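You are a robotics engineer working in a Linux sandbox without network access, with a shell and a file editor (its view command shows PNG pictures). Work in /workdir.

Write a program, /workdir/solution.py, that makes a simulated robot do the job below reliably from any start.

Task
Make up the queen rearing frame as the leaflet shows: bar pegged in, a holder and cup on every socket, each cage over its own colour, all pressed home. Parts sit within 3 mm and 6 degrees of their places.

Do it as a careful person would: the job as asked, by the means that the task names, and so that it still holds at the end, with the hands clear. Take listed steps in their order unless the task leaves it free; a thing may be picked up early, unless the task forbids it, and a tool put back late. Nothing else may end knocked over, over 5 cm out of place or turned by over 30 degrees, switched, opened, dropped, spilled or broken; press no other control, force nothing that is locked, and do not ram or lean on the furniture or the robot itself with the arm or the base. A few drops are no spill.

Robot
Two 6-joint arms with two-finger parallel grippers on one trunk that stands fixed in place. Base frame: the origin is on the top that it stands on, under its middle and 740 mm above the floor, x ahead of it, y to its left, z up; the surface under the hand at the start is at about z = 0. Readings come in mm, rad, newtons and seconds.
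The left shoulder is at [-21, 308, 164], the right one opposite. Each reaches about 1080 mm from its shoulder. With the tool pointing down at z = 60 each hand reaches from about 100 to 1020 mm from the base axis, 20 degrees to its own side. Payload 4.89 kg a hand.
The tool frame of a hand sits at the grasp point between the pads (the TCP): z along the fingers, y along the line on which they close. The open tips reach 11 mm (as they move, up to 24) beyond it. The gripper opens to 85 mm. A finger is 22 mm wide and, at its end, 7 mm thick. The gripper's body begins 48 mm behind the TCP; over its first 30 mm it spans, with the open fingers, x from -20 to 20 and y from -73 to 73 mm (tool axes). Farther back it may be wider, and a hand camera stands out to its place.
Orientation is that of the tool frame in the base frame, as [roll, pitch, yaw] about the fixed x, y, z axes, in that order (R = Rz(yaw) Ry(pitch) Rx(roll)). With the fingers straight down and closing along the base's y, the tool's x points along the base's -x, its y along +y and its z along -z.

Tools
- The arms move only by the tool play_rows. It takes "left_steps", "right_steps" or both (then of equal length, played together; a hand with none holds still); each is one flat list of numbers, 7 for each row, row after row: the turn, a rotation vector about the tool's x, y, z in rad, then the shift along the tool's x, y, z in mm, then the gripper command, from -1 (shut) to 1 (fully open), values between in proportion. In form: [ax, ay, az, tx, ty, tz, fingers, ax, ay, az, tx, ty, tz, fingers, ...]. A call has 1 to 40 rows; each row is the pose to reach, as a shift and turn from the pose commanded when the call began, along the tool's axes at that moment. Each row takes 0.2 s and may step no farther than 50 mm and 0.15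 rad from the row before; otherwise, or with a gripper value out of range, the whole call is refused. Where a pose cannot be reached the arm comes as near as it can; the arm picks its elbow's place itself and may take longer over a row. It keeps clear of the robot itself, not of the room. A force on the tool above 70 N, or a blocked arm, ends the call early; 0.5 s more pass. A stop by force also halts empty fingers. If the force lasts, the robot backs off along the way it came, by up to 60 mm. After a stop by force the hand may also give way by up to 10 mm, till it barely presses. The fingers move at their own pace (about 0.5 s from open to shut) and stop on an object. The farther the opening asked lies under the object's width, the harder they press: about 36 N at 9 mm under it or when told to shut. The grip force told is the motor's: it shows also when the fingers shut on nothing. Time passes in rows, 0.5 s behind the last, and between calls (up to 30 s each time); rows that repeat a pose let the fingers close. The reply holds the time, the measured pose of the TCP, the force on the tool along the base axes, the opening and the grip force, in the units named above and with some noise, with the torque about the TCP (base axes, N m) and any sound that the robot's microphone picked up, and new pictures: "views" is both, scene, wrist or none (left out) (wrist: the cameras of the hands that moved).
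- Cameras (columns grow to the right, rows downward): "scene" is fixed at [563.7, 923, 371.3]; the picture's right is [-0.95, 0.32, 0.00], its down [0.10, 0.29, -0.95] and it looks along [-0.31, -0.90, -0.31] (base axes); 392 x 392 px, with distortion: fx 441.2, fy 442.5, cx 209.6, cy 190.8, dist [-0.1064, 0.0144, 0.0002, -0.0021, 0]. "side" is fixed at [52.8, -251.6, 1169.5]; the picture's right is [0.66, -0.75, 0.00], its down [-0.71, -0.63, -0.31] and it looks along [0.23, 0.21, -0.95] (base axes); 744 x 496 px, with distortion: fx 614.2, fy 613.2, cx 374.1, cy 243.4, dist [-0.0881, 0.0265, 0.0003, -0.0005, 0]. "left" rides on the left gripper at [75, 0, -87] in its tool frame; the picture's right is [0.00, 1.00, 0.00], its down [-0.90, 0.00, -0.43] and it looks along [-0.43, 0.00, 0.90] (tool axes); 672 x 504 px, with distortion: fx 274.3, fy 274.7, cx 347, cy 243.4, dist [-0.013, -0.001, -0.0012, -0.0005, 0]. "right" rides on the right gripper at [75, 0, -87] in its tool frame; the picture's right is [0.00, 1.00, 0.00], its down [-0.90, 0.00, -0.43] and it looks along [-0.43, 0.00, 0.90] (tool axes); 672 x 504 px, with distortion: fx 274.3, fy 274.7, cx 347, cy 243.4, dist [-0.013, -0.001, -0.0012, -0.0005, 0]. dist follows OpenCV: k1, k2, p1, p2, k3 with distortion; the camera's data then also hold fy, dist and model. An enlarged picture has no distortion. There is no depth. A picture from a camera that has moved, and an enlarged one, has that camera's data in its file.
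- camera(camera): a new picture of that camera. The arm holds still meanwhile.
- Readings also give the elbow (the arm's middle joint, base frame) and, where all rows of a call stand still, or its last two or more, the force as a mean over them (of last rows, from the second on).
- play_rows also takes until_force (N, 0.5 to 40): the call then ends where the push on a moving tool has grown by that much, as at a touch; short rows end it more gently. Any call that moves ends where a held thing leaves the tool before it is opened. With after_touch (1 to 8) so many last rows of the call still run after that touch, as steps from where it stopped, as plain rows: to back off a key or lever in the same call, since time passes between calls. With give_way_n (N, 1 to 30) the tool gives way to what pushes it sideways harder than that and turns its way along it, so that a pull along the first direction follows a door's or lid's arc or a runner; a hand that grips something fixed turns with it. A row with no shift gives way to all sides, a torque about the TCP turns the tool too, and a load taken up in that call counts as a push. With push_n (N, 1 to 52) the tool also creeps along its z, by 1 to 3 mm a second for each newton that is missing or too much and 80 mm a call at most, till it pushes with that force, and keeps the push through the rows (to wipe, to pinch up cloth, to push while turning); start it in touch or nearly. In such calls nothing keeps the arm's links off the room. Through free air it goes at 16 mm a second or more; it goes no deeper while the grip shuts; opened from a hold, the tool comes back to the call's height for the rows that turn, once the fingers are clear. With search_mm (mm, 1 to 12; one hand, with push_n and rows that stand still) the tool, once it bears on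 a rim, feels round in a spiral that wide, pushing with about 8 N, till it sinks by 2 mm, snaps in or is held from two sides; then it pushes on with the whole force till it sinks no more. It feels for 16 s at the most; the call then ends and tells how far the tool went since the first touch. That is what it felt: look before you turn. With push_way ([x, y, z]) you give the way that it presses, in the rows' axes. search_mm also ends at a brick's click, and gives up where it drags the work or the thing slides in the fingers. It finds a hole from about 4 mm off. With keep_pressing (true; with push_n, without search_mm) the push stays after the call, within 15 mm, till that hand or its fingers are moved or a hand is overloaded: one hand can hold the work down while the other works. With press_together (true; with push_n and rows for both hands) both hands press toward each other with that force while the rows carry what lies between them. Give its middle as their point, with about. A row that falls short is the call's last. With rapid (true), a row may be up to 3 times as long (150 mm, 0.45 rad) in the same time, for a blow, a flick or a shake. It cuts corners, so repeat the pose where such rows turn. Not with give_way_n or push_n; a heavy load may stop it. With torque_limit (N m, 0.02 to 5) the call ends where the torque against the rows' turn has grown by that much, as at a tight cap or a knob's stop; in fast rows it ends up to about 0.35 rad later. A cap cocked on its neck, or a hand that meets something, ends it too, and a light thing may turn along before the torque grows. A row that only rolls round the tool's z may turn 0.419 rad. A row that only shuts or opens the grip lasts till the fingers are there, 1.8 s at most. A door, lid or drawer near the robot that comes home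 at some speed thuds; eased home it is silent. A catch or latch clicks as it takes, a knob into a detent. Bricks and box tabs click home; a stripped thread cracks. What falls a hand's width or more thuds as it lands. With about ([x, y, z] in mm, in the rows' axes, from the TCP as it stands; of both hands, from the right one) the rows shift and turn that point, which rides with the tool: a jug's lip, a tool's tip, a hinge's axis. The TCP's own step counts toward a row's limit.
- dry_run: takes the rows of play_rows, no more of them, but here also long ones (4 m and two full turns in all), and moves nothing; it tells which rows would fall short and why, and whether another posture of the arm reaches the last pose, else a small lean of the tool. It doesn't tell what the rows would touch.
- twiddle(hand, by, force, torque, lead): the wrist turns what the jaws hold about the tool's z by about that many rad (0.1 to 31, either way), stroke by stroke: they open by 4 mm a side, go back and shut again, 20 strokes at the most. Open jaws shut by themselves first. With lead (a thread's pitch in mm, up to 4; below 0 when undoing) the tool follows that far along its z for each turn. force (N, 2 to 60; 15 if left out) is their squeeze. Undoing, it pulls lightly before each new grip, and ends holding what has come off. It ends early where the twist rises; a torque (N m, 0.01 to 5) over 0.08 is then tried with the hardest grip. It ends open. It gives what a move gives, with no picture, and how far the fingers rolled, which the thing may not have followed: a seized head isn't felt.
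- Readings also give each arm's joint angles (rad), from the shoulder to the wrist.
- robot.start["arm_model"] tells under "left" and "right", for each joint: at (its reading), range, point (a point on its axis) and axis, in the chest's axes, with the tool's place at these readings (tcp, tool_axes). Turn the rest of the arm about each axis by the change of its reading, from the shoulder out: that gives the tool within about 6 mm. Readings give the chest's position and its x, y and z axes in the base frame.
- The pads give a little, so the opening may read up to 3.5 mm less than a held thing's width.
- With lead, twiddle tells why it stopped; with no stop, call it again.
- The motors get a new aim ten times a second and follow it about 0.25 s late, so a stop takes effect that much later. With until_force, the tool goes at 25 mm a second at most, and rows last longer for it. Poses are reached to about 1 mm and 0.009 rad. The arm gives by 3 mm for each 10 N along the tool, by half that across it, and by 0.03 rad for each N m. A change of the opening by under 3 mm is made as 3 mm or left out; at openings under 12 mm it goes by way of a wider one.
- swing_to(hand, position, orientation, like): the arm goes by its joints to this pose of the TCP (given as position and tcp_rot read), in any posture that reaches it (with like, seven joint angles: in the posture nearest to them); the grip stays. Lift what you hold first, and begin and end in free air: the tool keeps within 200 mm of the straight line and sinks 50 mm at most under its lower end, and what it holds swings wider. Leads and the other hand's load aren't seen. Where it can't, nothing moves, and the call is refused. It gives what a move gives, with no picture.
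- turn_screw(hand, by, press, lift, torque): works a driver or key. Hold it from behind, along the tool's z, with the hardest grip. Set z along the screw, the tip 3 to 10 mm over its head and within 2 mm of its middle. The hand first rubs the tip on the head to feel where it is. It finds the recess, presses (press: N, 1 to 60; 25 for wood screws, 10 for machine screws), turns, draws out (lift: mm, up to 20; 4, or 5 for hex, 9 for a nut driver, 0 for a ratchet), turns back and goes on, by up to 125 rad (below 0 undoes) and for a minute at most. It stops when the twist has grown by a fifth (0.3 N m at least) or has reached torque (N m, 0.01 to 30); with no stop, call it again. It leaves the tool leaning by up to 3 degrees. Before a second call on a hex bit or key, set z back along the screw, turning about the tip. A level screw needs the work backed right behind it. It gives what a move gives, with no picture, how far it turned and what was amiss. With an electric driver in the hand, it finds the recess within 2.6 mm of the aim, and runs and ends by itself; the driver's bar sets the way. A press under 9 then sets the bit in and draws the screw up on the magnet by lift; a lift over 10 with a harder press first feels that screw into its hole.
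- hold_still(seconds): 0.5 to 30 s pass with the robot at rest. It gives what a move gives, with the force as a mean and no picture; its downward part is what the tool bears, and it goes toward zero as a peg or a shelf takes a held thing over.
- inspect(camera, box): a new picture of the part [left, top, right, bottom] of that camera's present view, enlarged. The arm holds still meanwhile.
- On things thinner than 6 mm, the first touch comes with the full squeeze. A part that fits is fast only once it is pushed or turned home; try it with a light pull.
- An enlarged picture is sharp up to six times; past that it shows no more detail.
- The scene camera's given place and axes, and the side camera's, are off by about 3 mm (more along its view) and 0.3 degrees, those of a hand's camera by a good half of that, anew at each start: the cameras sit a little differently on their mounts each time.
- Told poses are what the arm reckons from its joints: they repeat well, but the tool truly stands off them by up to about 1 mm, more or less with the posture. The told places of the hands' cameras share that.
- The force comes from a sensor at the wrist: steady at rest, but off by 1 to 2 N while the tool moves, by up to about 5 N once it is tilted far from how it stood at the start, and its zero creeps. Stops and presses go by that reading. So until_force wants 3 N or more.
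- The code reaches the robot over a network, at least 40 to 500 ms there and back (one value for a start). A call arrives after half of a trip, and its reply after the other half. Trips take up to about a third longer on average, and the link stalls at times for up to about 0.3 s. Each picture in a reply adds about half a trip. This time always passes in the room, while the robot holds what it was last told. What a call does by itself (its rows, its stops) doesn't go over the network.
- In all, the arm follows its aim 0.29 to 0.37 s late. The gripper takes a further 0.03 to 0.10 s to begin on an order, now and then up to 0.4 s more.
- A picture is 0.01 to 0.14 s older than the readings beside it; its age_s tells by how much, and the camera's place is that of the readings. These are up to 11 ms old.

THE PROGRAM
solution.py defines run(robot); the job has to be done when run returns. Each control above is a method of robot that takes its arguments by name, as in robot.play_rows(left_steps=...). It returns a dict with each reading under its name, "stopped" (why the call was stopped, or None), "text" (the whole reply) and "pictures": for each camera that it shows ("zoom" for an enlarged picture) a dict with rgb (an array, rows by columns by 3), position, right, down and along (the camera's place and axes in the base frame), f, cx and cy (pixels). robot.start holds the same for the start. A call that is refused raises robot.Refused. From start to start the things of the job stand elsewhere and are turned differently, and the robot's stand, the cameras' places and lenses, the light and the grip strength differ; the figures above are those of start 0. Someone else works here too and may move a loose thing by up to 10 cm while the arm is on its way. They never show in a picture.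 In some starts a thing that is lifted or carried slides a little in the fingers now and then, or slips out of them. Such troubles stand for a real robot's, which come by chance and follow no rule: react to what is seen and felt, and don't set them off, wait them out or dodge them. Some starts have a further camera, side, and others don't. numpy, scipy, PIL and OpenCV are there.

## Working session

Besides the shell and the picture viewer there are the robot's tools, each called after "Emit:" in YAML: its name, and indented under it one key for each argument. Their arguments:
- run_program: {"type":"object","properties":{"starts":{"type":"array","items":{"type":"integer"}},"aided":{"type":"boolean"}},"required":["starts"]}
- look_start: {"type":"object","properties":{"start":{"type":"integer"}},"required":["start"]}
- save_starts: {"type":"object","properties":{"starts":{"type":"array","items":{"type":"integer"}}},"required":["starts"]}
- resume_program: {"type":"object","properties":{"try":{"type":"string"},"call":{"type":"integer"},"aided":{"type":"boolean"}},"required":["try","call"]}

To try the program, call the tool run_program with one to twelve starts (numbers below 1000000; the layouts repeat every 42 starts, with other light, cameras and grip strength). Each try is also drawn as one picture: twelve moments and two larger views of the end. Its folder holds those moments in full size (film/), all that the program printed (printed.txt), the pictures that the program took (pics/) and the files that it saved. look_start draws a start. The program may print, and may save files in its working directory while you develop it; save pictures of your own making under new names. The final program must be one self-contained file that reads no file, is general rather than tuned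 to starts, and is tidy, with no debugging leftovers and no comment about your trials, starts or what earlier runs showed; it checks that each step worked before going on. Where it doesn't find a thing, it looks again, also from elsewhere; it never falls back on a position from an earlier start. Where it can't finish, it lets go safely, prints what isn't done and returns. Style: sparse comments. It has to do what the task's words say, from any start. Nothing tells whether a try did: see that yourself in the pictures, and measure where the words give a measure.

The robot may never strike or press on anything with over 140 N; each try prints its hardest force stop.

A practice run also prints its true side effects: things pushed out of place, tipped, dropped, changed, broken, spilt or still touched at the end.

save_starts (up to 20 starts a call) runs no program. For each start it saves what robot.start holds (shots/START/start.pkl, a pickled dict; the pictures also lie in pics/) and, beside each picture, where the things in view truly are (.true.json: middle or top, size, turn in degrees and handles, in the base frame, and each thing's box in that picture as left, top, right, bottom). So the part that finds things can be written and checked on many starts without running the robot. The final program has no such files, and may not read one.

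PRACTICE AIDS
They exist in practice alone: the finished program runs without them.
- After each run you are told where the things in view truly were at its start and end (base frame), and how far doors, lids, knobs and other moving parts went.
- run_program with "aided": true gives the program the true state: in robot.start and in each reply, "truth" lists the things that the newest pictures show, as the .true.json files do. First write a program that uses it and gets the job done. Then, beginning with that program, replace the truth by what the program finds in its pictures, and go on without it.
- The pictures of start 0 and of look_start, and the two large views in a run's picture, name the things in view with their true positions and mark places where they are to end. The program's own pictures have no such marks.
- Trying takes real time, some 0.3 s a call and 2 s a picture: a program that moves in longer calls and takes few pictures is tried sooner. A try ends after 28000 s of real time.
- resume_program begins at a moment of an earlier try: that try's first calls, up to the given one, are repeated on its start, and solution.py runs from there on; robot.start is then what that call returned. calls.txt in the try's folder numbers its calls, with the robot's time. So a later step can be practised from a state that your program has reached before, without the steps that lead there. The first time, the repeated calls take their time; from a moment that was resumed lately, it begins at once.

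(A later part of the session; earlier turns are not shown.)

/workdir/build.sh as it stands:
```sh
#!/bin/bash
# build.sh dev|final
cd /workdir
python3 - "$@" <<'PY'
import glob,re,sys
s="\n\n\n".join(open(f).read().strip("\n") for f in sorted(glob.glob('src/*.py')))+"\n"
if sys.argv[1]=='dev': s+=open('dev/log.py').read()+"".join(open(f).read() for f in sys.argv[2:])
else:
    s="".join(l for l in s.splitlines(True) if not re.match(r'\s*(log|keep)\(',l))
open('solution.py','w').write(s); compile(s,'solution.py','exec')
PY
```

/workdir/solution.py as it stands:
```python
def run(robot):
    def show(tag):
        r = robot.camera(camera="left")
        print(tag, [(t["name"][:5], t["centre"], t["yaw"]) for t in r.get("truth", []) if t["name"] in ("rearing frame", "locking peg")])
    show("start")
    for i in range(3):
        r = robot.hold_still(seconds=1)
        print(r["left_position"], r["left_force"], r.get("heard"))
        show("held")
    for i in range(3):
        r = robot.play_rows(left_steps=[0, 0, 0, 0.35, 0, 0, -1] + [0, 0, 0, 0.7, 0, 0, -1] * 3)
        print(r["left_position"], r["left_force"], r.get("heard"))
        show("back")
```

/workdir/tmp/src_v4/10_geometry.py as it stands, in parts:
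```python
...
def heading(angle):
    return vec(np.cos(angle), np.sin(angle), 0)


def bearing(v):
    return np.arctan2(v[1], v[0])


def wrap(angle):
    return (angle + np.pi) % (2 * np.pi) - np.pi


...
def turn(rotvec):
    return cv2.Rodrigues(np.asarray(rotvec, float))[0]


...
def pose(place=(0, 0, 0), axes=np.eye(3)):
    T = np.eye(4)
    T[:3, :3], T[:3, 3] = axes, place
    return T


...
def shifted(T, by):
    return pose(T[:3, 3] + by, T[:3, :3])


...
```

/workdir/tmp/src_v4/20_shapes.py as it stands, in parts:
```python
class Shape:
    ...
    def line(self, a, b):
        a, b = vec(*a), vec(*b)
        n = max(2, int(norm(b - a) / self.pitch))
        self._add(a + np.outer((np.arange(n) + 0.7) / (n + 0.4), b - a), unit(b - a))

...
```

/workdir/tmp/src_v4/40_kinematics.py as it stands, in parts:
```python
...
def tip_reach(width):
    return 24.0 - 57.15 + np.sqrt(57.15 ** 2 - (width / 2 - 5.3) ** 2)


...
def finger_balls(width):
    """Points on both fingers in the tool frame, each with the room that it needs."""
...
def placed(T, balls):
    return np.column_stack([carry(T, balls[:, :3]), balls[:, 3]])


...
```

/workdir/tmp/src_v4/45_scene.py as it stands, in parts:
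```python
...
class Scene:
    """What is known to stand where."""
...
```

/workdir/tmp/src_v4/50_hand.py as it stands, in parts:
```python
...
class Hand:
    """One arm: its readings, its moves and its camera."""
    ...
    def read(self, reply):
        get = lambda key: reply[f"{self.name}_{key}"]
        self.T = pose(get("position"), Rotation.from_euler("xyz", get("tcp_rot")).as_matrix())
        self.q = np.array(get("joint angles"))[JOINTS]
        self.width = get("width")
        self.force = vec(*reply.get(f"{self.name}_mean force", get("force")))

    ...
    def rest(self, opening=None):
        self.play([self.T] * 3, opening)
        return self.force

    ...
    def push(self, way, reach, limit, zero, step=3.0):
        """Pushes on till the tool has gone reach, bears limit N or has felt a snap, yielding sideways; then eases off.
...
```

```bash
cd /workdir; cat dev/log.py; sed -n 1,200p src/55_plan.py | grep -n "def pressing" ; python3 - <<'E'
s=open('/workdir/src/55_plan.py').read()
print(s)
E
grep -n "HEARD" runs/032_start21/log.txt | head -5
```

```text
import pickle,time,sys,traceback
np.set_printoptions(precision=1,suppress=True,linewidth=220,legacy='1.25')
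_clock=[0,0]; _views=[]; _f=open('log.txt','w'); _kept=[]
import resource
def log(*a):
    if a and a[0]=='SEAT': a+=('MB',resource.getrusage(0).ru_maxrss//1024,'cpu',int(time.process_time()))
    print('%4d'%_clock[0],*[('%.2f'%x if isinstance(x,float) else x) for x in a],file=_f,flush=True)
def keep(sc):
    _kept.append(dict(clock=_clock[0],bench=sc.bench,easel=sc.easel,mats=[sc.mats[m] for m in MATS],frame=sc.frame,parts=[(p.kind,p.T,p.colour,sc.seats.index(p.seat) if p.seat else None) for p in sc.parts])); pickle.dump(_kept,open('scenes.pkl','wb'))
_call=Hand.call
def _c(self,control,**k):
    r=_call(self,control,**k); _clock[0]=r.get('clock',_clock[0]); _clock[1]+=1
    if r.get('heard') and r['heard']!='snap': log('      HEARD',r['heard'])
    return r
Hand.call=_c
_view=Hand.view
def _rec(self,*a,**k):
    v=_view(self,*a,**k); by=sys._getframe(1).f_code.co_name
    _views.append(dict(told=v.told,f=v.f,centre=v.centre,tool=v.tool,mount=self.mount,w=self.width,hand=self.name,q={self.name:self.q,self.other.name:self.other.q},by=by,clock=_clock[0],call=_clock[1],frame=self.scene.frame,
        held=self.held and (self.held.kind,self.hold),seated=[i for i,s in enumerate(self.scene.seats) if s.part]))
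    pickle.dump(_views,open('views.pkl','wb')); v.number=len(_views)-1
    if by not in('sweep',): log('        view',v.number,by,'call',_clock[1])
    return v
Hand.view=_rec
_run=run
def run(robot):
    try: _run(robot)
    except BaseException: log(traceback.format_exc()); raise
    finally:
        import resource; log('cpu',time.process_time(),'MB',resource.getrusage(0).ru_maxrss//1024)
167:    def pressing(self, hand, top, yaw):
# Where the pads may take each kind: the stretch along its axis, the best point and length of contact, and its width.
GRIPS = {"bar": (-70, 70, 0, 20, 20.0), "peg": (41, 59, 52, 12, 14.0), "holder": (6.8, 19.8, 14, 9, 16.0),
         "cup": (7, 17, 12.5, 7, 11.6), "cage": (0, 66, 48, 18, 23.5)}
PITCHES = np.radians([0, 15, 30, 38, 45, 52, 60, 75, 90, 105, 120, 135, 150, 165, 180])
ALL_ROUND = np.linspace(-np.pi, np.pi, 24, endpoint=False)
LEEWAY = 3.5  # how far each finger opens to let go


class Grasp:
    """A tool pose at a part, the part's pose in the tool, its width there and how far the fingers open beforehand."""

    def __init__(self, T, part_pose, width, opening, cost, short, cramped):
        self.T, self.hold, self.width, self.opening = T, inverse(T) @ part_pose, width, opening
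        self.cost, self.short, self.up = cost, short, -T[:3, 2] if cramped else upward(T)


def upward(T):
    """The steepest way up that keeps a part between the fingers."""
    return unit(Z - T[:3, 1] * T[2, 1])


def spins(kind):
    return {"bar": [0], "peg": ALL_ROUND[::6]}.get(kind, ALL_ROUND)


def grip_axes(part, for_moving):
    """Poses whose z is a line that the pads can take, with the fingers closing along y: (pose, grip, cost)."""
    T, grip = part.T, GRIPS[part.kind]
    if part.kind == "bar":
        return [(T @ pose((0, 0, 6), axes_along(X, -Y)), grip, 0)]
    if part.kind == "peg":
        grips = [(grip, 0)] + [((8, 38, 30, 14, 6.0), 3)] * for_moving
        return [(T @ pose(axes=turn(spin * Z)), grip, cost) for spin in spins("peg") for grip, cost in grips]
    A = pose(T[:3, 3], axes_along(T[:3, 2], np.cross(T[:3, 2], Z)))
    if abs(T[2, 2]) > 0.8:
        return [(A @ pose(axes=turn(spin * Z)), grip, 0) for spin in ALL_ROUND]
    ways = [(A @ pose(axes=turn(roll * Z)), grip, 6 * abs(roll)) for roll in (0, -0.17, 0.17, -0.35, 0.35)]
    if for_moving:
        reach = RADIUS[part.kind] * 0.45
        ways.append((A @ pose((0, 0, LENGTH[part.kind] / 2), axes_along(-Y, Z)), (-reach, reach, 0, 2 * reach, LENGTH[part.kind]), 1.5))
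    return ways


@functools.lru_cache(None)
def tip_places(grip, pitch):
    """Places of the fingertips at which the pads hold the line well, and the cost of each."""
    low, high, best, enough, _ = grip
    ahead, across = vec(-np.sin(pitch), 0, -np.cos(pitch)), vec(np.cos(pitch), 0, -np.sin(pitch))
    along = np.arange(max(low - 8, best - 50), min(high + 12, best + 50), max(1.5, (high - low) / 16))
    tips = np.array([(x, 0, z) for x in np.arange(-10, 9, 1.0) for z in along])
    line = np.arange(low + 0.25, high, 0.5)
    offsets = line[:, None] * Z - tips[:, None]
    depth, aside = -offsets @ ahead, np.abs(offsets @ across)
    held = (depth > 0.7) & (depth < 28) & (aside < 10.3)
    count = held.sum(1).clip(1)
    contact, middle, aside = count / 2, (held * line).sum(1) / count, (held * aside).sum(1) / count
    cost = 10 * (1 - contact / enough).clip(0) + 3 * np.abs(middle - best) / (high - low) * (1 + 3 * (low < -50)) + 0.05 * aside
    cost += 0.5 * (5 - (held * depth).max(1)).clip(0) + 0.05 * ((held * depth).max(1) - 14).clip(0)
    keep = contact >= 0.55 * enough
    return tips[keep], cost[keep]


def tightness(room):
    return np.where(room < 0.7, np.inf, 2.5 * (2.2 - room).clip(0))


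def finger_sweep(width, opening):
    return np.vstack([finger_balls(opening), finger_balls(width)[finger_balls(width)[:, 2] > tip_reach(width) - 8]])


class Planner:
    """Finds ways to take a part and to bring it to its seat, or else to a free place on the table."""

    def __init__(self, scene, part, allowance=0.0):
        self.scene, self.part, self.obstacles = scene, part, scene.obstacles(without=[part])
        self.assembly, self.picks, self.allowance = scene.assembly(), {}, allowance

    def finger_cost(self, T, width, opening, shifts=np.zeros((1, 3))):
        balls = placed(T, finger_sweep(width, opening))
        tips = balls[finger_sweep(width, opening)[:, 2] > tip_reach(width) - 8][::3]
        cost = tightness(self.obstacles.rooms(tips, shifts, 2.5) + self.allowance)
        free = np.isfinite(cost)
        if free.any():
            cost[free] = tightness(self.obstacles.rooms(balls, shifts[free], 2.5) + self.allowance)
        return cost

    def seat_cost(self, seat, hold, width, shifts):
        """What the fingers' room at the seat costs for each shift of the hold, and how far short of home they must stop."""
        home, out = self.scene.frame @ seat.T, self.scene.frame[:3, :3] @ seat.out
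        costs, shorts = [], []
        for spin, short in itertools.product(ALL_ROUND[::6] if seat.kind != "bar" else [0], (0, 2.0) if seat.kind in ("holder", "cup") else [0]):
            P = shifted(home @ pose(axes=turn(spin * Z)), short * out)
            if (P @ hold)[2, 2] < -0.3:
                costs.append(self.finger_cost(P @ hold, width, width + 2 * LEEWAY, shifts @ P[:3, :3].T) + short)
                shorts.append(short)
        return (np.min(costs, 0), np.take(shorts, np.argmin(costs, 0))) if costs else (np.full(len(shifts), np.inf),) * 2

    def grasps(self, seat=None):
        """The grasps for which the fingers have room, best first. With a seat, they must have room there too."""
        found, at_seat = [], {}
        cramped = min(norm(self.part.middle[:2] - foot) for foot in self.scene.feet) < 165
        for (A, grip, extra), pitch in itertools.product(grip_axes(self.part, seat is None), PITCHES):
            width = grip[-1]
            T = A @ pose(axes=axes_along((-np.sin(pitch), 0, -np.cos(pitch)) * np.ones(3), Y)) @ pose(-tip_reach(width) * Z)
            tips, costs = tip_places(grip, pitch)
            tilt, shifts, shorts = between(T[:3, 2], -Z), tips @ A[:3, :3].T, np.zeros(len(tips))
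            if tilt > 1.1 or not len(tips):
                continue
            spun = A if between(A[:3, 2], self.part.T[:3, 2]) < 0.1 else self.part.T
            if seat:
                if pitch not in at_seat:
                    at_seat[pitch] = self.seat_cost(seat, inverse(spun) @ T, width, shifts @ spun[:3, :3])
                costs, shorts = costs + at_seat[pitch][0], at_seat[pitch][1]
            if self.part.kind == "peg" and width < GRIPS["peg"][-1]:
                head = Obstacles([block(self.part.T, *self.part.shape.boxes[0])])
                costs = costs + tightness(head.rooms(placed(T, finger_balls(width)), shifts, 2.5))
            usable = np.flatnonzero(np.isfinite(costs))
            for margin, toll in ((4.5, 0), (3.0, 0.8), (1.8, 2.5)) if len(usable) else ():
                total = costs[usable] + self.finger_cost(T, width, width + 2 * margin, shifts[usable])
                i = usable[total.argmin()]
                if np.isfinite(total.min()):
                    cost = total.min() + toll + extra + 1.2 * tilt ** 2
                    found += [Grasp(shifted(T, shifts[i]) @ side, spun, width, width + 2 * margin, cost, shorts[i], cramped)
                              for side in (np.eye(4), FLIP)]
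                    if total.min() < costs.min() + 0.8:
                        break
        return sorted(found, key=lambda grasp: grasp.cost)

    def arm_cost(self, hand, poses):
        """What it costs a hand to reach these poses, one after the other."""
        qs = [hand.posture(T) for T in poses]
        if any(q is None for q in qs) or np.ptp(qs, axis=0).max() > 1.5:
            return np.inf
        room = min(hand.arm_room(q, T, self.obstacles) for q, T in zip(qs, poses))
        return np.inf if room < 2 else 0.25 * max(12 - room, 0) + 0.5 * max(abs(qs[0][5]) - 2.4, 0) + 2 * max(abs(qs[0][4] - np.pi / 2) - 0.7, 0)

    def pick_cost(self, hand, grasp):
        if (hand, grasp) not in self.picks:
            cost = self.arm_cost(hand, [grasp.T, shifted(grasp.T, 75 * grasp.up)])
            self.picks[hand, grasp] = cost + norm(grasp.T[:2, 3] - hand.foot) / 600
        return self.picks[hand, grasp]

    def placing(self, hand, hold, width, goal, out=Z, depth=0.0, floor=-np.inf):
        """The best tool pose that brings the held part to a goal, spun about its axis as need be, and its cost.

        Where the fingers would touch the floor first, the part is let go a little higher.
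        """
        best, back, fingers = (np.inf, None), inverse(self.scene.frame), finger_sweep(width, width + 2 * LEEWAY)
        tools = [goal @ pose(axes=turn(spin * Z)) @ inverse(hold) for spin in spins(self.part.kind)]
        for T in sorted(tools, key=lambda T: T[2, 2]):
            drop = max(floor + 1.5 - (placed(T, fingers) @ (0, 0, 1, -1)).min(), 0)
            cost, T = 1.2 * between(T[:3, 2], -Z) ** 2 + 0.5 * drop, shifted(T, drop * Z)
            q = hand.posture(T) if T[2, 2] < -0.3 and drop < 9 and cost < best[0] else None
            if q is None:
                continue
            entry = shifted(T, (depth + 5) * out)
            cost += 0.1 * norm(q - hand.home) + self.finger_cost(T, width, width + 2 * LEEWAY, np.outer((0, depth / 2, depth), out)).max()
            cost += 2 * self.assembly.hides(carry(back, [goal[:3, 3] + (depth + 1) * out]), carry(back @ entry, hand.camera[:3, 3]))[0]
            if cost < best[0]:
                best = min(best, (cost + self.arm_cost(hand, [T, entry, shifted(entry, 45 * Z)]), T), key=lambda option: option[0])
        return best

    def seating(self, hand, hold, grasp, seat):
        out = self.scene.frame[:3, :3] @ seat.out
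        return self.placing(hand, hold, grasp.width, shifted(self.scene.frame @ seat.T, grasp.short * out), out, seat.depth - grasp.short)

    def pressing(self, hand, top, yaw):
        """A tool pose with the shut fingertips on this point and, where a yaw is given, their narrow side facing that way."""
        tools = [(pose(top + tip_reach(0) * Z, turn((by + (yaw or 0)) * Z) @ DOWN), 0 if yaw is None else 20 * abs(np.sin(by))) for by in ALL_ROUND]
        tools = [(T, cost + norm(q - hand.q)) for T, cost in tools if (q := hand.posture(T)) is not None]
        for T, _ in sorted(tools, key=lambda tool: tool[1]):
            if self.obstacles.room(placed(T, finger_balls(0))) > 2 and self.arm_cost(hand, [T, shifted(T, 40 * Z)]) < 1:
                return T
        return None

    def cheapest(self, hands, grasps, delivery):
        """The least cost of picking and delivering, with the hand and the grasp for that."""
        least, best, known = np.inf, (None, None), {}
        for grasp, hand in itertools.product(grasps, hands):
            if grasp.cost + 1.2 > least:
                break
            cost, key = grasp.cost + self.pick_cost(hand, grasp), (hand, *np.round(grasp.hold[:3, 2:], 1).flat)
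            if cost < least:
                if key not in known:
                    known[key] = delivery(hand, grasp)[0]
                if cost + known[key] < least:
                    least, best = cost + known[key], (hand, grasp)
        return least, *best

    def direct(self, hands, seat):
        """The cost, hand and grasp of bringing the part straight to its seat."""
        return self.cheapest(hands, self.grasps(seat), lambda hand, grasp: self.seating(hand, grasp.hold, grasp, seat))

    def free_spots(self):
        """A few level places with room round them, best first."""
        scene, found = self.scene, []
        spots = [carry(scene.bench, (x, y, 0)) for x in range(-180, 121, 20) for y in range(-460, 461, 20)]
        spots = [p * (1, 1, 0) + scene.level(p) * Z for p in spots if all(scene.level(p + 35 * d) == scene.level(p) for d in (X, -X, Y, -Y))]
        spots.sort(key=lambda p: 0.3 * norm(p - self.part.middle) + abs(min(norm(p[:2] - foot) for foot in scene.feet) - 440) + 2 * max(250 - p[0], 0))
        for radius, p in itertools.product((110, 60), spots):
            if all(norm(p - other) > 90 for other in found) and self.obstacles.room(np.array([[*p + (radius + 1) * Z, radius]])) > 0.9:
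                found.append(p)
        return found[:4]

    def resting_goals(self, spot):
        """Poses to leave the part in at a spot: upright if it is a cup, on its side, or else just as it is."""
        kind, now = self.part.kind, self.part.T[:3, :3]
        homeward = bearing(min((foot - spot[:2] for foot in self.scene.feet), key=norm))
        turns = np.array([0, 1, -1, 4, 3, -3, 2, -2]) * np.pi / 4
        axes = [np.eye(3)] * (kind == "cup") + [axes_along(heading(homeward + by), heading(homeward + by + np.pi / 2)) for by in turns]
        axes += [turn(by * Z) @ now for by in turns[:3]]
        return [shifted(laid(kind, R), spot) for R in axes]

    def staging(self, hands, seat):
        """The cost, hand and grasp of moving the part to where it is easier to take, and the tool's pose there."""
        grasps, before, best = self.grasps(), self.part.T, (np.inf, None, None, None)
        for spot in self.free_spots() if grasps and self.part.kind != "bar" else ():
            for goal in self.resting_goals(spot):
                laying = lambda hand, grasp: self.placing(hand, grasp.hold, grasp.width, goal, floor=spot[2])
                cost, hand, grasp = self.cheapest(hands, grasps, laying)
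                if cost + 3 < best[0]:
                    self.part.T = goal
                    onward = min(Planner(self.scene, self.part).direct(hands, seat)[0], 30)
                    self.part.T = before
                    best = min(best, (cost + onward, hand, grasp, laying(hand, grasp)[1]), key=lambda plan: plan[0])
                    if onward < 7:
                        return best
        return best
```

```bash
cd /workdir; cat src/40_kinematics.py | sed -n 75,160p; cat src/10_geometry.py
```

```text
        side, _, wrist, link, pitch = self._chain(q)
        R = turn(-q[0] * Z) @ turn(pitch * Y) @ turn((q[4] - np.pi / 2) * X) @ turn(q[5] * Z) @ DOWN
        return self.mirror @ pose(wrist - WRIST_ASIDE * side + WRIST_AHEAD * link + WRIST_TO_TCP * R[:, 2], R) @ self.mirror

    def joints(self, T):
        """The elbow-up posture for a tool pose, or None."""
        T = self.mirror @ T @ self.mirror
        d = T[:3, 3] - WRIST_TO_TCP * T[:3, 2] - self.shoulder
        out = np.hypot(d[0], d[1])
        if out < WRIST_ASIDE + 30:
            return None
        azimuth = bearing(d) + np.arcsin(WRIST_ASIDE / out)
        M = turn(-azimuth * Z) @ T[:3, :3] @ DOWN
        lean, pitch = np.arcsin(np.clip(-M[1, 2], -1, 1)), np.arctan2(M[0, 2], M[2, 2])
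        r, z = np.sqrt(out ** 2 - WRIST_ASIDE ** 2) - WRIST_AHEAD * np.cos(pitch), d[2] + WRIST_AHEAD * np.sin(pitch)
        bend = (r * r + z * z - UPPER_ARM ** 2 - FOREARM ** 2) / (2 * UPPER_ARM * FOREARM)
        if not -1 < bend < 0.96 or abs(lean) > 1.2 or r < 20:
            return None
        elbow = np.arccos(bend)
        lift = np.arctan2(r, z) - np.arctan2(FOREARM * np.sin(elbow), UPPER_ARM + FOREARM * np.cos(elbow))
        q = vec(-azimuth, lift, elbow, lift + elbow - pitch, lean + np.pi / 2, np.arctan2(M[1, 0], M[1, 1]))
        return q if self.within_limits(q) else None

    def balls(self, q):
        """Balls that cover the shoulder with the upper arm, the forearm, and the wrist."""
        side, elbow, wrist, link, _ = self._chain(q)
        hub, cross = self.shoulder, wrist - WRIST_ASIDE * side
        parts = ([rod(hub, hub - 155 * side, 64), rod(hub - 138 * side, elbow - 138 * side, 52, 35), rod(elbow - 155 * side, elbow, 64)],
                 [rod(elbow - 7 * side, wrist - 7 * side, 44, 35)],
                 [rod(wrist + 12 * side, cross, 46), rod(cross - 20 * link, cross + WRIST_AHEAD * link, 46)])
        return [np.vstack(p) @ self.mirror for p in parts]


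def placed(T, balls):
    return np.column_stack([carry(T, balls[:, :3]), balls[:, 3]])


def gap(a, b):
    return (norm(a[:, None, :3] - b[:, :3], axis=2) - a[:, 3:] - b[:, 3]).min()


class Obstacles:
    """Boxes and cylinders, each given as its pose, its half sizes and whether it is round about its z."""

    def __init__(self, solids):
        self.centres = np.array([T[:3, 3] for T, _, _ in solids])
        self.axes = np.array([T[:3, :3] for T, _, _ in solids])
        self.halves = np.array([half for _, half, _ in solids], float)
        self.round = np.array([is_round for _, _, is_round in solids])

    def distances(self, points, which):
        local = np.abs((points - self.centres[which, None]) @ self.axes[which])
        is_round, halves = self.round[which], self.halves[which, None]
        local[is_round, :, 0] = np.hypot(local[is_round, :, 0], local[is_round, :, 1])
        local -= halves
        local[is_round, :, 1] = -1e3
        return norm(local.clip(0), axis=2) + local.max(2).clip(None, 0)

    def rooms(self, balls, shifts, enough):
        """The room left round the balls at each of these shifts."""
        points = (balls[:, :3] + shifts[:, None]).reshape(-1, 3)
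        middle = (points.min(0) + points.max(0)) / 2
        span = norm(points - middle, axis=1).max() + balls[:, 3].max()
        near = np.flatnonzero(self.distances(middle[None], np.arange(len(self.round)))[:, 0] < span + enough)
        if not len(near):
            return np.full(len(shifts), enough)
        batches = np.array_split(near, min(len(near), 1 + len(near) * len(points) // 50000))
        nearest = functools.reduce(np.minimum, (self.distances(points, batch).min(0) for batch in batches))
        return (nearest.reshape(len(shifts), -1) - balls[:, 3]).min(1).clip(None, enough)

    def room(self, balls, enough=30.0):
        return self.rooms(balls, np.zeros((1, 3)), enough)[0]


def block(T, low, high):
    return T @ pose(np.add(low, high) / 2), np.subtract(high, low) / 2, False


def drum(T, radius, z0, z1, at=(0, 0)):
    return T @ pose((*at, (z0 + z1) / 2)), vec(radius, radius, (z1 - z0) / 2), True


"""Makes up the queen rearing frame: bar, pegs, holders, cups and cages, in the leaflet's order.

Lengths are in mm and angles in rad. A pose is a 4 x 4 matrix in the base frame.
"""
import copy
import functools
import heapq
import itertools

import cv2
import numpy as np
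from scipy import ndimage, optimize
from scipy.spatial.transform import Rotation

X, Y, Z = np.eye(3)
norm = np.linalg.norm


def vec(*values):
    return np.array(values, float)


def unit(v):
    return v / max(norm(v), 1e-12)


def heading(angle):
    return vec(np.cos(angle), np.sin(angle), 0)


def bearing(v):
    return np.arctan2(v[1], v[0])


def wrap(angle):
    return (angle + np.pi) % (2 * np.pi) - np.pi


def between(a, b):
    return np.arccos(np.clip(unit(a) @ unit(b), -1, 1))


def turn(rotvec):
    return cv2.Rodrigues(np.asarray(rotvec, float))[0]


def rotvec(matrix):
    return Rotation.from_matrix(matrix[:3, :3]).as_rotvec()


def pose(place=(0, 0, 0), axes=np.eye(3)):
    T = np.eye(4)
    T[:3, :3], T[:3, 3] = axes, place
    return T


def inverse(T):
    return pose(-T[:3, :3].T @ T[:3, 3], T[:3, :3].T)


def carry(T, points):
    return np.asarray(points, float) @ T[:3, :3].T + T[:3, 3]


def shifted(T, by):
    return pose(T[:3, 3] + by, T[:3, :3])


def turned(T, by, about):
    R = turn(by)
    return pose(about + R @ (T[:3, 3] - about), R @ T[:3, :3])


def axes_along(z, y_hint):
    z = unit(z)
    x = np.cross(y_hint, z)
    x = unit(x if norm(x) > 1e-6 else np.cross(np.roll(z, 1) * (1, -1, 2), z))
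    return np.column_stack([x, np.cross(z, x), z])


def swing(a, b):
    """The least turn that takes direction a to direction b."""
    return unit(np.cross(a, b)) * between(a, b)


def blend(A, B, share):
    step = rotvec(B[:3, :3] @ A[:3, :3].T)
    return pose(A[:3, 3] + share * (B[:3, 3] - A[:3, 3]), turn(step * share) @ A[:3, :3])


def apart(A, B):
    return norm(A[:3, 3] - B[:3, 3]), norm(rotvec(A[:3, :3].T @ B[:3, :3]))
```

```bash
cd /workdir; cat > dev/e40.py <<'E'
VARIANT=dict(by=0.0,n=45,drop=5,seed=1)
def run(robot):
    sc=Scene(); hands=[Hand(robot,n,sc) for n in ('left','right')]; hands[0].other,hands[1].other=hands[1],hands[0]
    h=hands[0]; rng=np.random.default_rng(VARIANT['seed']); last={}
    call=Hand.call
    def c(self,control,**k):
        r=call(self,control,**k); last['t']=r.get('truth') or last.get('t'); return r
    Hand.call=c
    def state():
        f=[t for t in last['t'] if t['name']=='rearing frame'][0]; p=[t for t in last['t'] if t['name']=='locking peg' and t['centre'][2]>50][0]
        return vec(*f['centre']),f['yaw'],vec(*p['centre']),p['yaw']
    h.call('camera',camera='left')
    tips=finger_balls(0)[finger_balls(0)[:,2]>tip_reach(0)-12]; kicks=[]; res=[]
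    for i in range(VARIANT['n']):
        f,yaw,p,py=state(); out=heading(np.radians(yaw)-np.pi/2); head=p+29.5*out
        T=pose(head+22*out+(tip_reach(0)-VARIANT['drop'])*Z+rng.normal(0,0.6,3),turn((bearing(out)+np.pi+VARIANT['by']+rng.normal(0,0.01))*Z)@DOWN)
        gap=lambda T:((placed(T,tips)[:,:3]-head)@out).min()
        T=shifted(T,(5-gap(T))*out)
        h.line(T,8); zero=h.rest()
        place,load=h.push(-out,gap(h.T)+3,2.2,zero,2.5)
        h.line(shifted(h.T,6*out),6)
        f2,yaw2,p2,py2=state(); res.append(round(float(norm(p2-p))))
        if res[-1]>5 or abs(wrap(np.radians(py2-py)))>0.5: kicks.append((i,res[-1],py,py2,round(float(load),1)))
    print(VARIANT,res,kicks)
E
./build.sh dev dev/e40.py
```

```text
(no output)
```

Emit:
resume_program:
  try: "032_start21"
  call: 257
  aided: true

```text
start 21: the program ran to its end; ended at 1013 s after 319 calls; force stops 0; side effects: none; picture: runs/037_start21/film.png
truly, at the start (base frame, mm): rearing frame middle [357.0, -69.0, 41.0], turned -91.0 degrees; cell bar middle [465.0, 235.0, 19.0], turned -90.0 degrees; locking peg middle [389.0, 356.0, 15.0], turned -134.0 degrees; locking peg middle [516.0, 216.0, 15.0], turned -128.0 degrees; cell cup middle [343.0, -354.0, 17.0], turned -10.0 degrees; cell cup middle [440.0, -362.0, 17.0], turned 33.0 degrees; cell cup middle [500.0, -441.0, 17.0], turned 32.0 degrees; cell cup middle [468.0, -369.0, 17.0], turned -76.0 degrees; cell cup middle [507.0, -498.0, 17.0], turned -85.0 degrees; cup holder middle [240.0, 262.0, 16.0], turned 52.0 degrees; queen cage middle [383.0, -491.0, 19.0], turned -178.0 degrees; cup holder middle [135.0, 275.0, 8.0], turned -115.0 degrees; queen cage middle [455.0, -438.0, 20.0], turned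 123.0 degrees; cup holder middle [245.0, 168.0, 16.0], turned 0.0 degrees; queen cage middle [484.0, -184.0, 12.0], turned 11.0 degrees; cup holder middle [264.0, 127.0, 16.0], turned 76.0 degrees
truly, at the end (base frame, mm): rearing frame middle [383.0, -71.0, 41.0], turned -103.0 degrees; cell bar middle [383.0, -71.0, 61.0], turned -103.0 degrees; locking peg middle [385.0, 350.0, 15.0], turned -131.0 degrees; locking peg middle [404.0, 49.0, 66.0], turned -103.0 degrees; cell cup middle [343.0, -354.0, 17.0], turned -10.0 degrees; cell cup middle [440.0, -362.0, 17.0], turned 33.0 degrees; cell cup middle [500.0, -441.0, 17.0], turned 32.0 degrees; cell cup middle [468.0, -369.0, 17.0], turned -76.0 degrees; cell cup middle [507.0, -498.0, 17.0], turned -85.0 degrees; cup holder middle [240.0, 262.0, 16.0], turned 52.0 degrees; queen cage middle [383.0, -491.0, 19.0], turned -178.0 degrees; cup holder middle [135.0, 275.0, 8.0], turned -115.0 degrees; queen cage middle [455.0, -438.0, 20.0], turned 123.0 degrees; cup holder middle [245.0, 168.0, 16.0], turned 0.0 degrees; queen cage middle [484.0, -184.0, 12.0], turned 11.0 degrees; cup holder middle [264.0, 127.0, 16.0], turned 76.0 degrees
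{'by': 0.0, 'n': 45, 'drop': 5, 'seed': 1} [2, 1, 1, 1, 1, 1, 2, 1, 2, 2, 0, 1, 1, 1, 1, 1, 3, 0, 0, 1, 1, 1, 1, 2, 1, 2, 2, 1, 0, 0, 0, 2, 1, 2, 1, 1, 1, 1, 1, 1, 1, 1, 1, 1, 2] []
```

```bash
cd /workdir; cat dev/lib.py; cat src/30_vision.py
```

```text
import glob,pickle,json,os,sys
def log(*a): pass
def keep(*a): pass
for _f in sorted(glob.glob('/workdir/src/*.py')): exec(compile(open(_f).read(),_f,'exec'))
np.set_printoptions(precision=2,suppress=True,linewidth=180)
def overlay(view,items,gam=0.75,up=1):
    im=((view.rgb[:,:,::-1]/255.)**gam*255).astype('u1').copy()
    if up!=1: im=cv2.resize(im,None,fx=up,fy=up,interpolation=cv2.INTER_CUBIC)
    for sh,T in items:
        _,px,n,_=view.edges(sh,T)
        if not len(px): continue
        off,st=view.nearest_edges(px,n,2.0)
        for p,o,s in zip(px,off,st):
            p=(p+0.5)*up-0.5
            cv2.circle(im,(int(p[0]*8),int(p[1]*8)),8,(0,255,0) if s>0.3 and abs(o)<1.5 else (255,0,255),-1,cv2.LINE_AA,3)
    return im
def tile(ims,cols,out,w=None):
    if w: ims=[cv2.resize(i,(w,int(i.shape[0]*w/i.shape[1])),interpolation=cv2.INTER_AREA) for i in ims]
    h=max(i.shape[0] for i in ims); w=max(i.shape[1] for i in ims)
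    ims=[np.pad(i,((0,h-i.shape[0]),(0,w-i.shape[1]),(0,0))) for i in ims]
    while len(ims)%cols: ims.append(ims[0]*0)
    cv2.imwrite(out,np.vstack([np.hstack(ims[i:i+cols]) for i in range(0,len(ims),cols)]))
def label(im,t,y=16):
    cv2.putText(im,str(t),(4,y),0,0.55,(0,0,0),3); cv2.putText(im,str(t),(4,y),0,0.55,(0,255,255),1); return im
NOMINAL=pose((74.5,0,-88.5),axes_along(vec(-0.4305,0,0.9026),vec(-0.9,0,-0.43)))
def pview(f):
    p=pickle.load(open(f,'rb')); v=View(p); v.tool=v.told@inverse(NOMINAL); return v
def lview(f):
    d=pickle.load(open(f,'rb'))
    t=d['told']; v=View(dict(rgb=d['rgb'],f=d['f'],cx=d['centre'][0],cy=d['centre'][1],position=t[:3,3],along=t[:3,2],down=t[:3,1]),d['tool'],d.get('mount',np.eye(4)),[(hand_shape(d.get('w',85)),d['tool'])])
    v.meta=d; return v
def jview(f):
    d=json.load(open(f[:-4]+'.json')); d['rgb']=cv2.imread(f)[:,:,::-1].copy(); v=View(d); v.tool=v.told@inverse(NOMINAL); return v
def load_views(run,which=None,by=None):
    log=pickle.load(open(f'{run}/views.pkl','rb')); files=sorted(glob.glob(f'{run}/pics/*.json'),key=lambda f:int(os.path.basename(f).split('_')[0]))
    js=[json.load(open(f)) for f in files]; out=[]; k=0
    for i,m in enumerate(log):
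        j=k
        while j<len(js) and not (norm(np.subtract(js[j]['position'],m['told'][:3,3]))<0.06 and abs(js[j]['f']-m['f'])<0.06 and abs(js[j]['cx']-m['centre'][0])<0.06): j+=1
        if j==len(js): out.append(None); continue
        k=j+1
        if (which is not None and i not in which) or (by and m['by'] not in by): out.append(None); continue
        d=dict(js[j]); d['rgb']=cv2.imread(files[j][:-5]+'.png')[:,:,::-1].copy()
        v=View(d,m['tool'],m['mount'],[(hand_shape(m['w']),m['tool'])]); v.robot=np.vstack(LIMB[m['hand']].balls(m['q'][m['hand']])[:2]+LIMB[OTHER[m['hand']]].balls(m['q'][OTHER[m['hand']]])+[rod((0,0,20),(-100,0,500),48)]); v.meta=m; v.number=i; v.file=files[j]; out.append(v)
    return [v for v in out if v is not None]
def truth_of(start):
    th={}
    for f in glob.glob(f'/workdir/shots/{start%42 if start>43 else start}/pics/*.true.json'):
        for t in json.load(open(f))['things']: th[(t['name'],tuple(t['centre']))]=t
    return list(th.values())

START=pickle.load(open('/workdir/shots/0/start.pkl','rb'))
LIMB={n:Limb(START['arm_model'][n],vec(*START['chest position'])) for n in('left','right')}; OTHER={'left':'right','right':'left'}
def chart_image(ov):
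    ov.chart=Chart(*ov.corners,1.5); a,b=0,1e-9
    for v in ov.views:
        w=ov.chart.weight(v,ov.scene.ground(v),ov.z)[...,None]; a=a+w*ov.chart.warp(v,v.rgb,ov.z); b=b+w
    return (a/b).astype('u1')[:,:,::-1].copy()
def draw_on(chart,im,hulls,col):
    for h in hulls: cv2.polylines(im,[cv2.convexHull((((h[:,:2]-chart.low)/chart.cell)[:,::-1]*8).astype('i4'))],True,col,1,cv2.LINE_AA,3)
class FakeRobot:
    start=START
    def camera(self,camera): return {'pictures':START['pictures']}
def fake_hands(sc):
    L,R=Hand(FakeRobot(),'left',sc),Hand(FakeRobot(),'right',sc); L.other,R.other=R,L
    for H in(L,R): H.q=H.home; H.T=H.limb.tool(H.home)
    return L,R
def seat_all(sc,n):
    for s in sc.seats[:n]:
        s.part=Part(s.kind,np.eye(4),s.colour); s.part.seat=s; sc.parts.append(s.part)
    sc.move_frame(sc.frame)
def scene_at(run,v):
    S=pickle.load(open(run+'/scenes.pkl','rb')); s=[k for k in S if k['clock']<=v.meta['clock']] or S[:1]; s=s[-1]
    sc=Scene(); set_bench(sc,s); sc.frame=v.meta['frame']; sc.parts=[Part(k,T,c) for k,T,c,seat in s['parts'] if seat is None]
    for i in v.meta['seated']: p=Part(sc.seats[i].kind,np.eye(4),sc.seats[i].colour); sc.parts.append(p); sc.fill(sc.seats[i],p)
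    return sc
def show(run,ns,out='tmp/a.png',cols=2,w=560,plain=False):
    ims=[]
    for v in load_views(run,ns):
        m=v.meta; sc=scene_at(run,v); items=[(sc.assembly('frame','bar','holder','cup','cage'),sc.frame)]
        held=[(SHAPES[m['held'][0]],v.tool@m['held'][1])] if m['held'] else []
        items+=[(p.shape,p.T) for p in sc.loose()] if not held else []
        ims.append(label(overlay(v,[] if plain else items+held,0.6),v.number))
    tile(ims,cols,out,w)

def set_bench(sc,s):
    sc.bench=s['bench']; sc.easel=s.get('easel',sc.bench@pose(160*X))
    sc.mats=dict(zip(MATS,s.get('mats',[sc.bench@pose(y*Y) for y in MAT_PLACES])))
def scene_of(run,k=0):
    s=pickle.load(open(f'/workdir/runs/{run}/scenes.pkl','rb'))[k]; sc=Scene(); set_bench(sc,s); sc.frame=s['frame']
    sc.parts=[Part(k,T,c) for k,T,c,seat in s['parts'] if seat is None]
    for k,T,c,i in s['parts']:
        if i is not None: p=Part(k,T,c); sc.parts.append(p); sc.fill(sc.seats[i],p)
    return sc
class View:
    """One picture with its camera. tool is the hand's pose then, and mount corrects the camera's place on it."""

    def __init__(self, picture, tool=np.eye(4), mount=np.eye(4), blinds=(), robot=()):
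        self.f, self.centre = picture["f"], vec(picture["cx"], picture["cy"])
        self.rgb, self.tool, self.blinds, self.robot = picture["rgb"], tool, list(blinds), robot
        if "dist" in picture:
            ideal = np.array([[self.f, 0, self.centre[0]], [0, self.f, self.centre[1]], [0, 0, 1]])
            lens = ideal.copy()
            lens[1, 1] = picture.get("fy", self.f)
            self.rgb = cv2.undistort(self.rgb, lens, np.array(picture["dist"], float), None, ideal)
        self.told = pose(picture["position"], axes_along(picture["along"], picture["down"]))
        self.size = vec(self.rgb.shape[1], self.rgb.shape[0])
        self.remount(mount)

    def tones(self):
        return cv2.GaussianBlur((60000 * np.linspace(0, 1, 256) ** 0.6).astype("u2")[self.rgb], (0, 0), 0.9)

    def remount(self, mount):
        self.camera = self.tool @ mount @ inverse(self.tool) @ self.told
        self.eye, self.axes = self.camera[:3, 3], self.camera[:3, :3]

    def behind(self, shape, T):
        """The same picture, with one more thing in it that hides others."""
        view = copy.copy(self)
        view.tones, view.blinds = self.tones, self.blinds + [(shape, T)]
        return view

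    def project(self, points):
        local = (points - self.eye) @ self.axes
        depth = np.maximum(local[..., 2], 1.0)
        return self.centre + self.f * local[..., :2] / depth[..., None], depth

    def on_level(self, pixel, z):
        ray = self.axes @ vec(*(np.asarray(pixel) - self.centre) / self.f, 1)
        return self.eye + ray * (z - self.eye[2]) / ray[2]

    def shows(self, points, margin=3):
        pixels, depth = self.project(points)
        seen = (depth > 20) & (pixels > margin).all(1) & (pixels < self.size - 1 - margin).all(1)
        for shape, T in self.blinds:
            back = inverse(T)
            seen[seen] = ~shape.hides(carry(back, points[seen]), carry(back, self.eye))
        return seen

    def edges(self, shape, T):
        points, tangents = shape.edges(carry(inverse(T), self.eye))
        points, tangents = carry(T, points), tangents @ T[:3, :3].T
        seen = self.shows(points)
        points, tangents = points[seen], tangents[seen]
        pixels, depth = self.project(points)
        along = self.project(points + 0.1 * tangents)[0] - pixels
        length = norm(along, axis=1)
        keep = length * depth > 0.025 * self.f
        along = along[keep] / length[keep, None]
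        return points[keep], pixels[keep], along[:, ::-1] * (1, -1), depth[keep]

    def nearest_edges(self, pixels, normals, reach):
        """For each pixel, the way along its normal to the likeliest edge, and that edge's strength (0 to 1)."""
        steps = np.arange(-np.ceil(2 * reach) - 2, np.ceil(2 * reach) + 3)
        grid = pixels[:, None] + steps[:, None] * normals[:, None]
        profile = 0
        for aside in (-2, 0, 2):
            at = (grid + aside * normals[:, None, ::-1] * (1, -1)).astype("f4")
            profile = profile + cv2.remap(self.tones, at, None, cv2.INTER_LINEAR, borderMode=cv2.BORDER_REPLICATE) / 60000
        slope = norm(profile[:, 2:] - profile[:, :-2], axis=2) / 3
        left, middle, right = slope[:, :-2], slope[:, 1:-1], slope[:, 2:]
        offsets = steps[2:-2] + 0.5 * (left - right) / np.minimum(left - 2 * middle + right, -1e-6)
        strength = np.where((middle >= left) & (middle > right), middle ** 2 / (middle ** 2 + 0.05 ** 2), 0)
        best = np.arange(len(pixels)), (strength * np.exp(-0.5 * (steps[2:-2] / reach) ** 2)).argmax(1)
        return np.where(strength[best] > 0, offsets[best], 0), strength[best]


def edge_terms(shape, T, view, reach):
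    """Edge points, how a shift of each moves it across its edge (px per mm), the offsets (px) and their weights."""
    points, pixels, normals, depth = view.edges(shape, T)
    if not len(points):
        return points, points, np.zeros(0), np.zeros(0)
    offsets, strength = view.nearest_edges(pixels, normals, reach)
    inward = -((pixels - view.centre) * normals).sum(1)
    gains = np.column_stack([view.f * normals, inward]) @ view.axes.T / depth[:, None]
    return points, gains, offsets, strength / (1 + (offsets / (0.6 * reach)) ** 2) ** 2


def fit_edges(shape, T, views, slack, start=2.0, prior=None, pivot=None):
    """Moves pose T until the shape's edges lie on those of the pictures.

    slack holds the moves to allow, one per row: a shift and a turn about pivot, each as large as is likely.
    start is how far off the edges may be at first (mm). Gives the pose and the share of edges that were found.
    """
    prior = T if prior is None else prior
    pivot = shape.points.mean(0) if pivot is None else pivot
    to_moves = np.linalg.pinv(slack.T)
    for reach in np.r_[np.geomspace(start, min(start, 0.2), 7), 0.15, 0.15]:
        centre = carry(T, pivot)
        gone = to_moves @ np.r_[centre - carry(prior, pivot), rotvec(T[:3, :3] @ prior[:3, :3].T)]
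        H, g = np.eye(len(slack)), -gone
        for view in views:
            scale = view.f / norm(centre - view.eye)
            points, gains, offsets, weights = edge_terms(shape, T, view, max(1.5, reach * scale))
            J = np.hstack([gains, np.cross(points - centre, gains)]) @ slack.T
            weights = weights / max(2.0, 0.7 * reach * scale) ** 2
            H, g = H + J.T @ (weights[:, None] * J), g + J.T @ (weights * offsets)
        move = np.linalg.solve(H, g) @ slack
        T = shifted(turned(T, move[3:], centre), move[:3])
    return T, edge_share(shape, T, views)


def edge_share(shape, T, views):
    found = []
    for view in views:
        _, pixels, normals, depth = view.edges(shape, T)
        if len(pixels):
            offsets, strength = view.nearest_edges(pixels, normals, 2.0)
            found.append(strength * np.exp(-0.5 * (offsets / np.maximum(1.2, 0.17 * view.f / depth)) ** 2))
    return np.concatenate(found).mean() if sum(map(len, found)) > 25 else 0.0


def slack_of(shifts, turns):
    return np.array([np.r_[v, 0, 0, 0] for v in shifts] + [np.r_[0, 0, 0, v] for v in turns])


def calibrate(shape, T, views, mount):
    """Finds a hand camera's true place on its hand, from pictures of a thing that stands level on the table."""
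    stiffness = 1 / np.r_[20, 20, 0.3, 0.002, 0.002, 0.1, 1.5, 1.5, 2.5, [0.003] * 3] ** 2
    for reach in np.r_[np.geomspace(5, 0.3, 12), 0.3]:
        for view in views:
            view.remount(mount)
        gone = np.r_[0, 0, T[2, 3], swing(Z, T[:3, 2]), mount[:3, 3], rotvec(mount)]
        H, g = np.diag(stiffness), -stiffness * gone
        for view in views:
            scale = view.f / norm(T[:3, 3] - view.eye)
            points, gains, offsets, weights = edge_terms(shape, T, view, max(1.5, reach * scale))
            R, hand = view.tool[:3, :3], view.tool[:3, 3]
            J = np.hstack([gains, np.cross(points - T[:3, 3], gains), -gains @ R, -np.cross(points - hand, gains) @ R])
            weights = weights * 30 / max(weights.sum(), 30) / max(2.0, 0.4 * reach * scale) ** 2
            H, g = H + J.T @ (weights[:, None] * J), g + J.T @ (weights * offsets)
        move = np.linalg.solve(H, g)
        T = shifted(turned(T, move[3:6], T[:3, 3]), move[:3])
        mount = pose(move[6:9], turn(move[9:])) @ mount
    return (T, mount), edge_share(shape, T, views)
```

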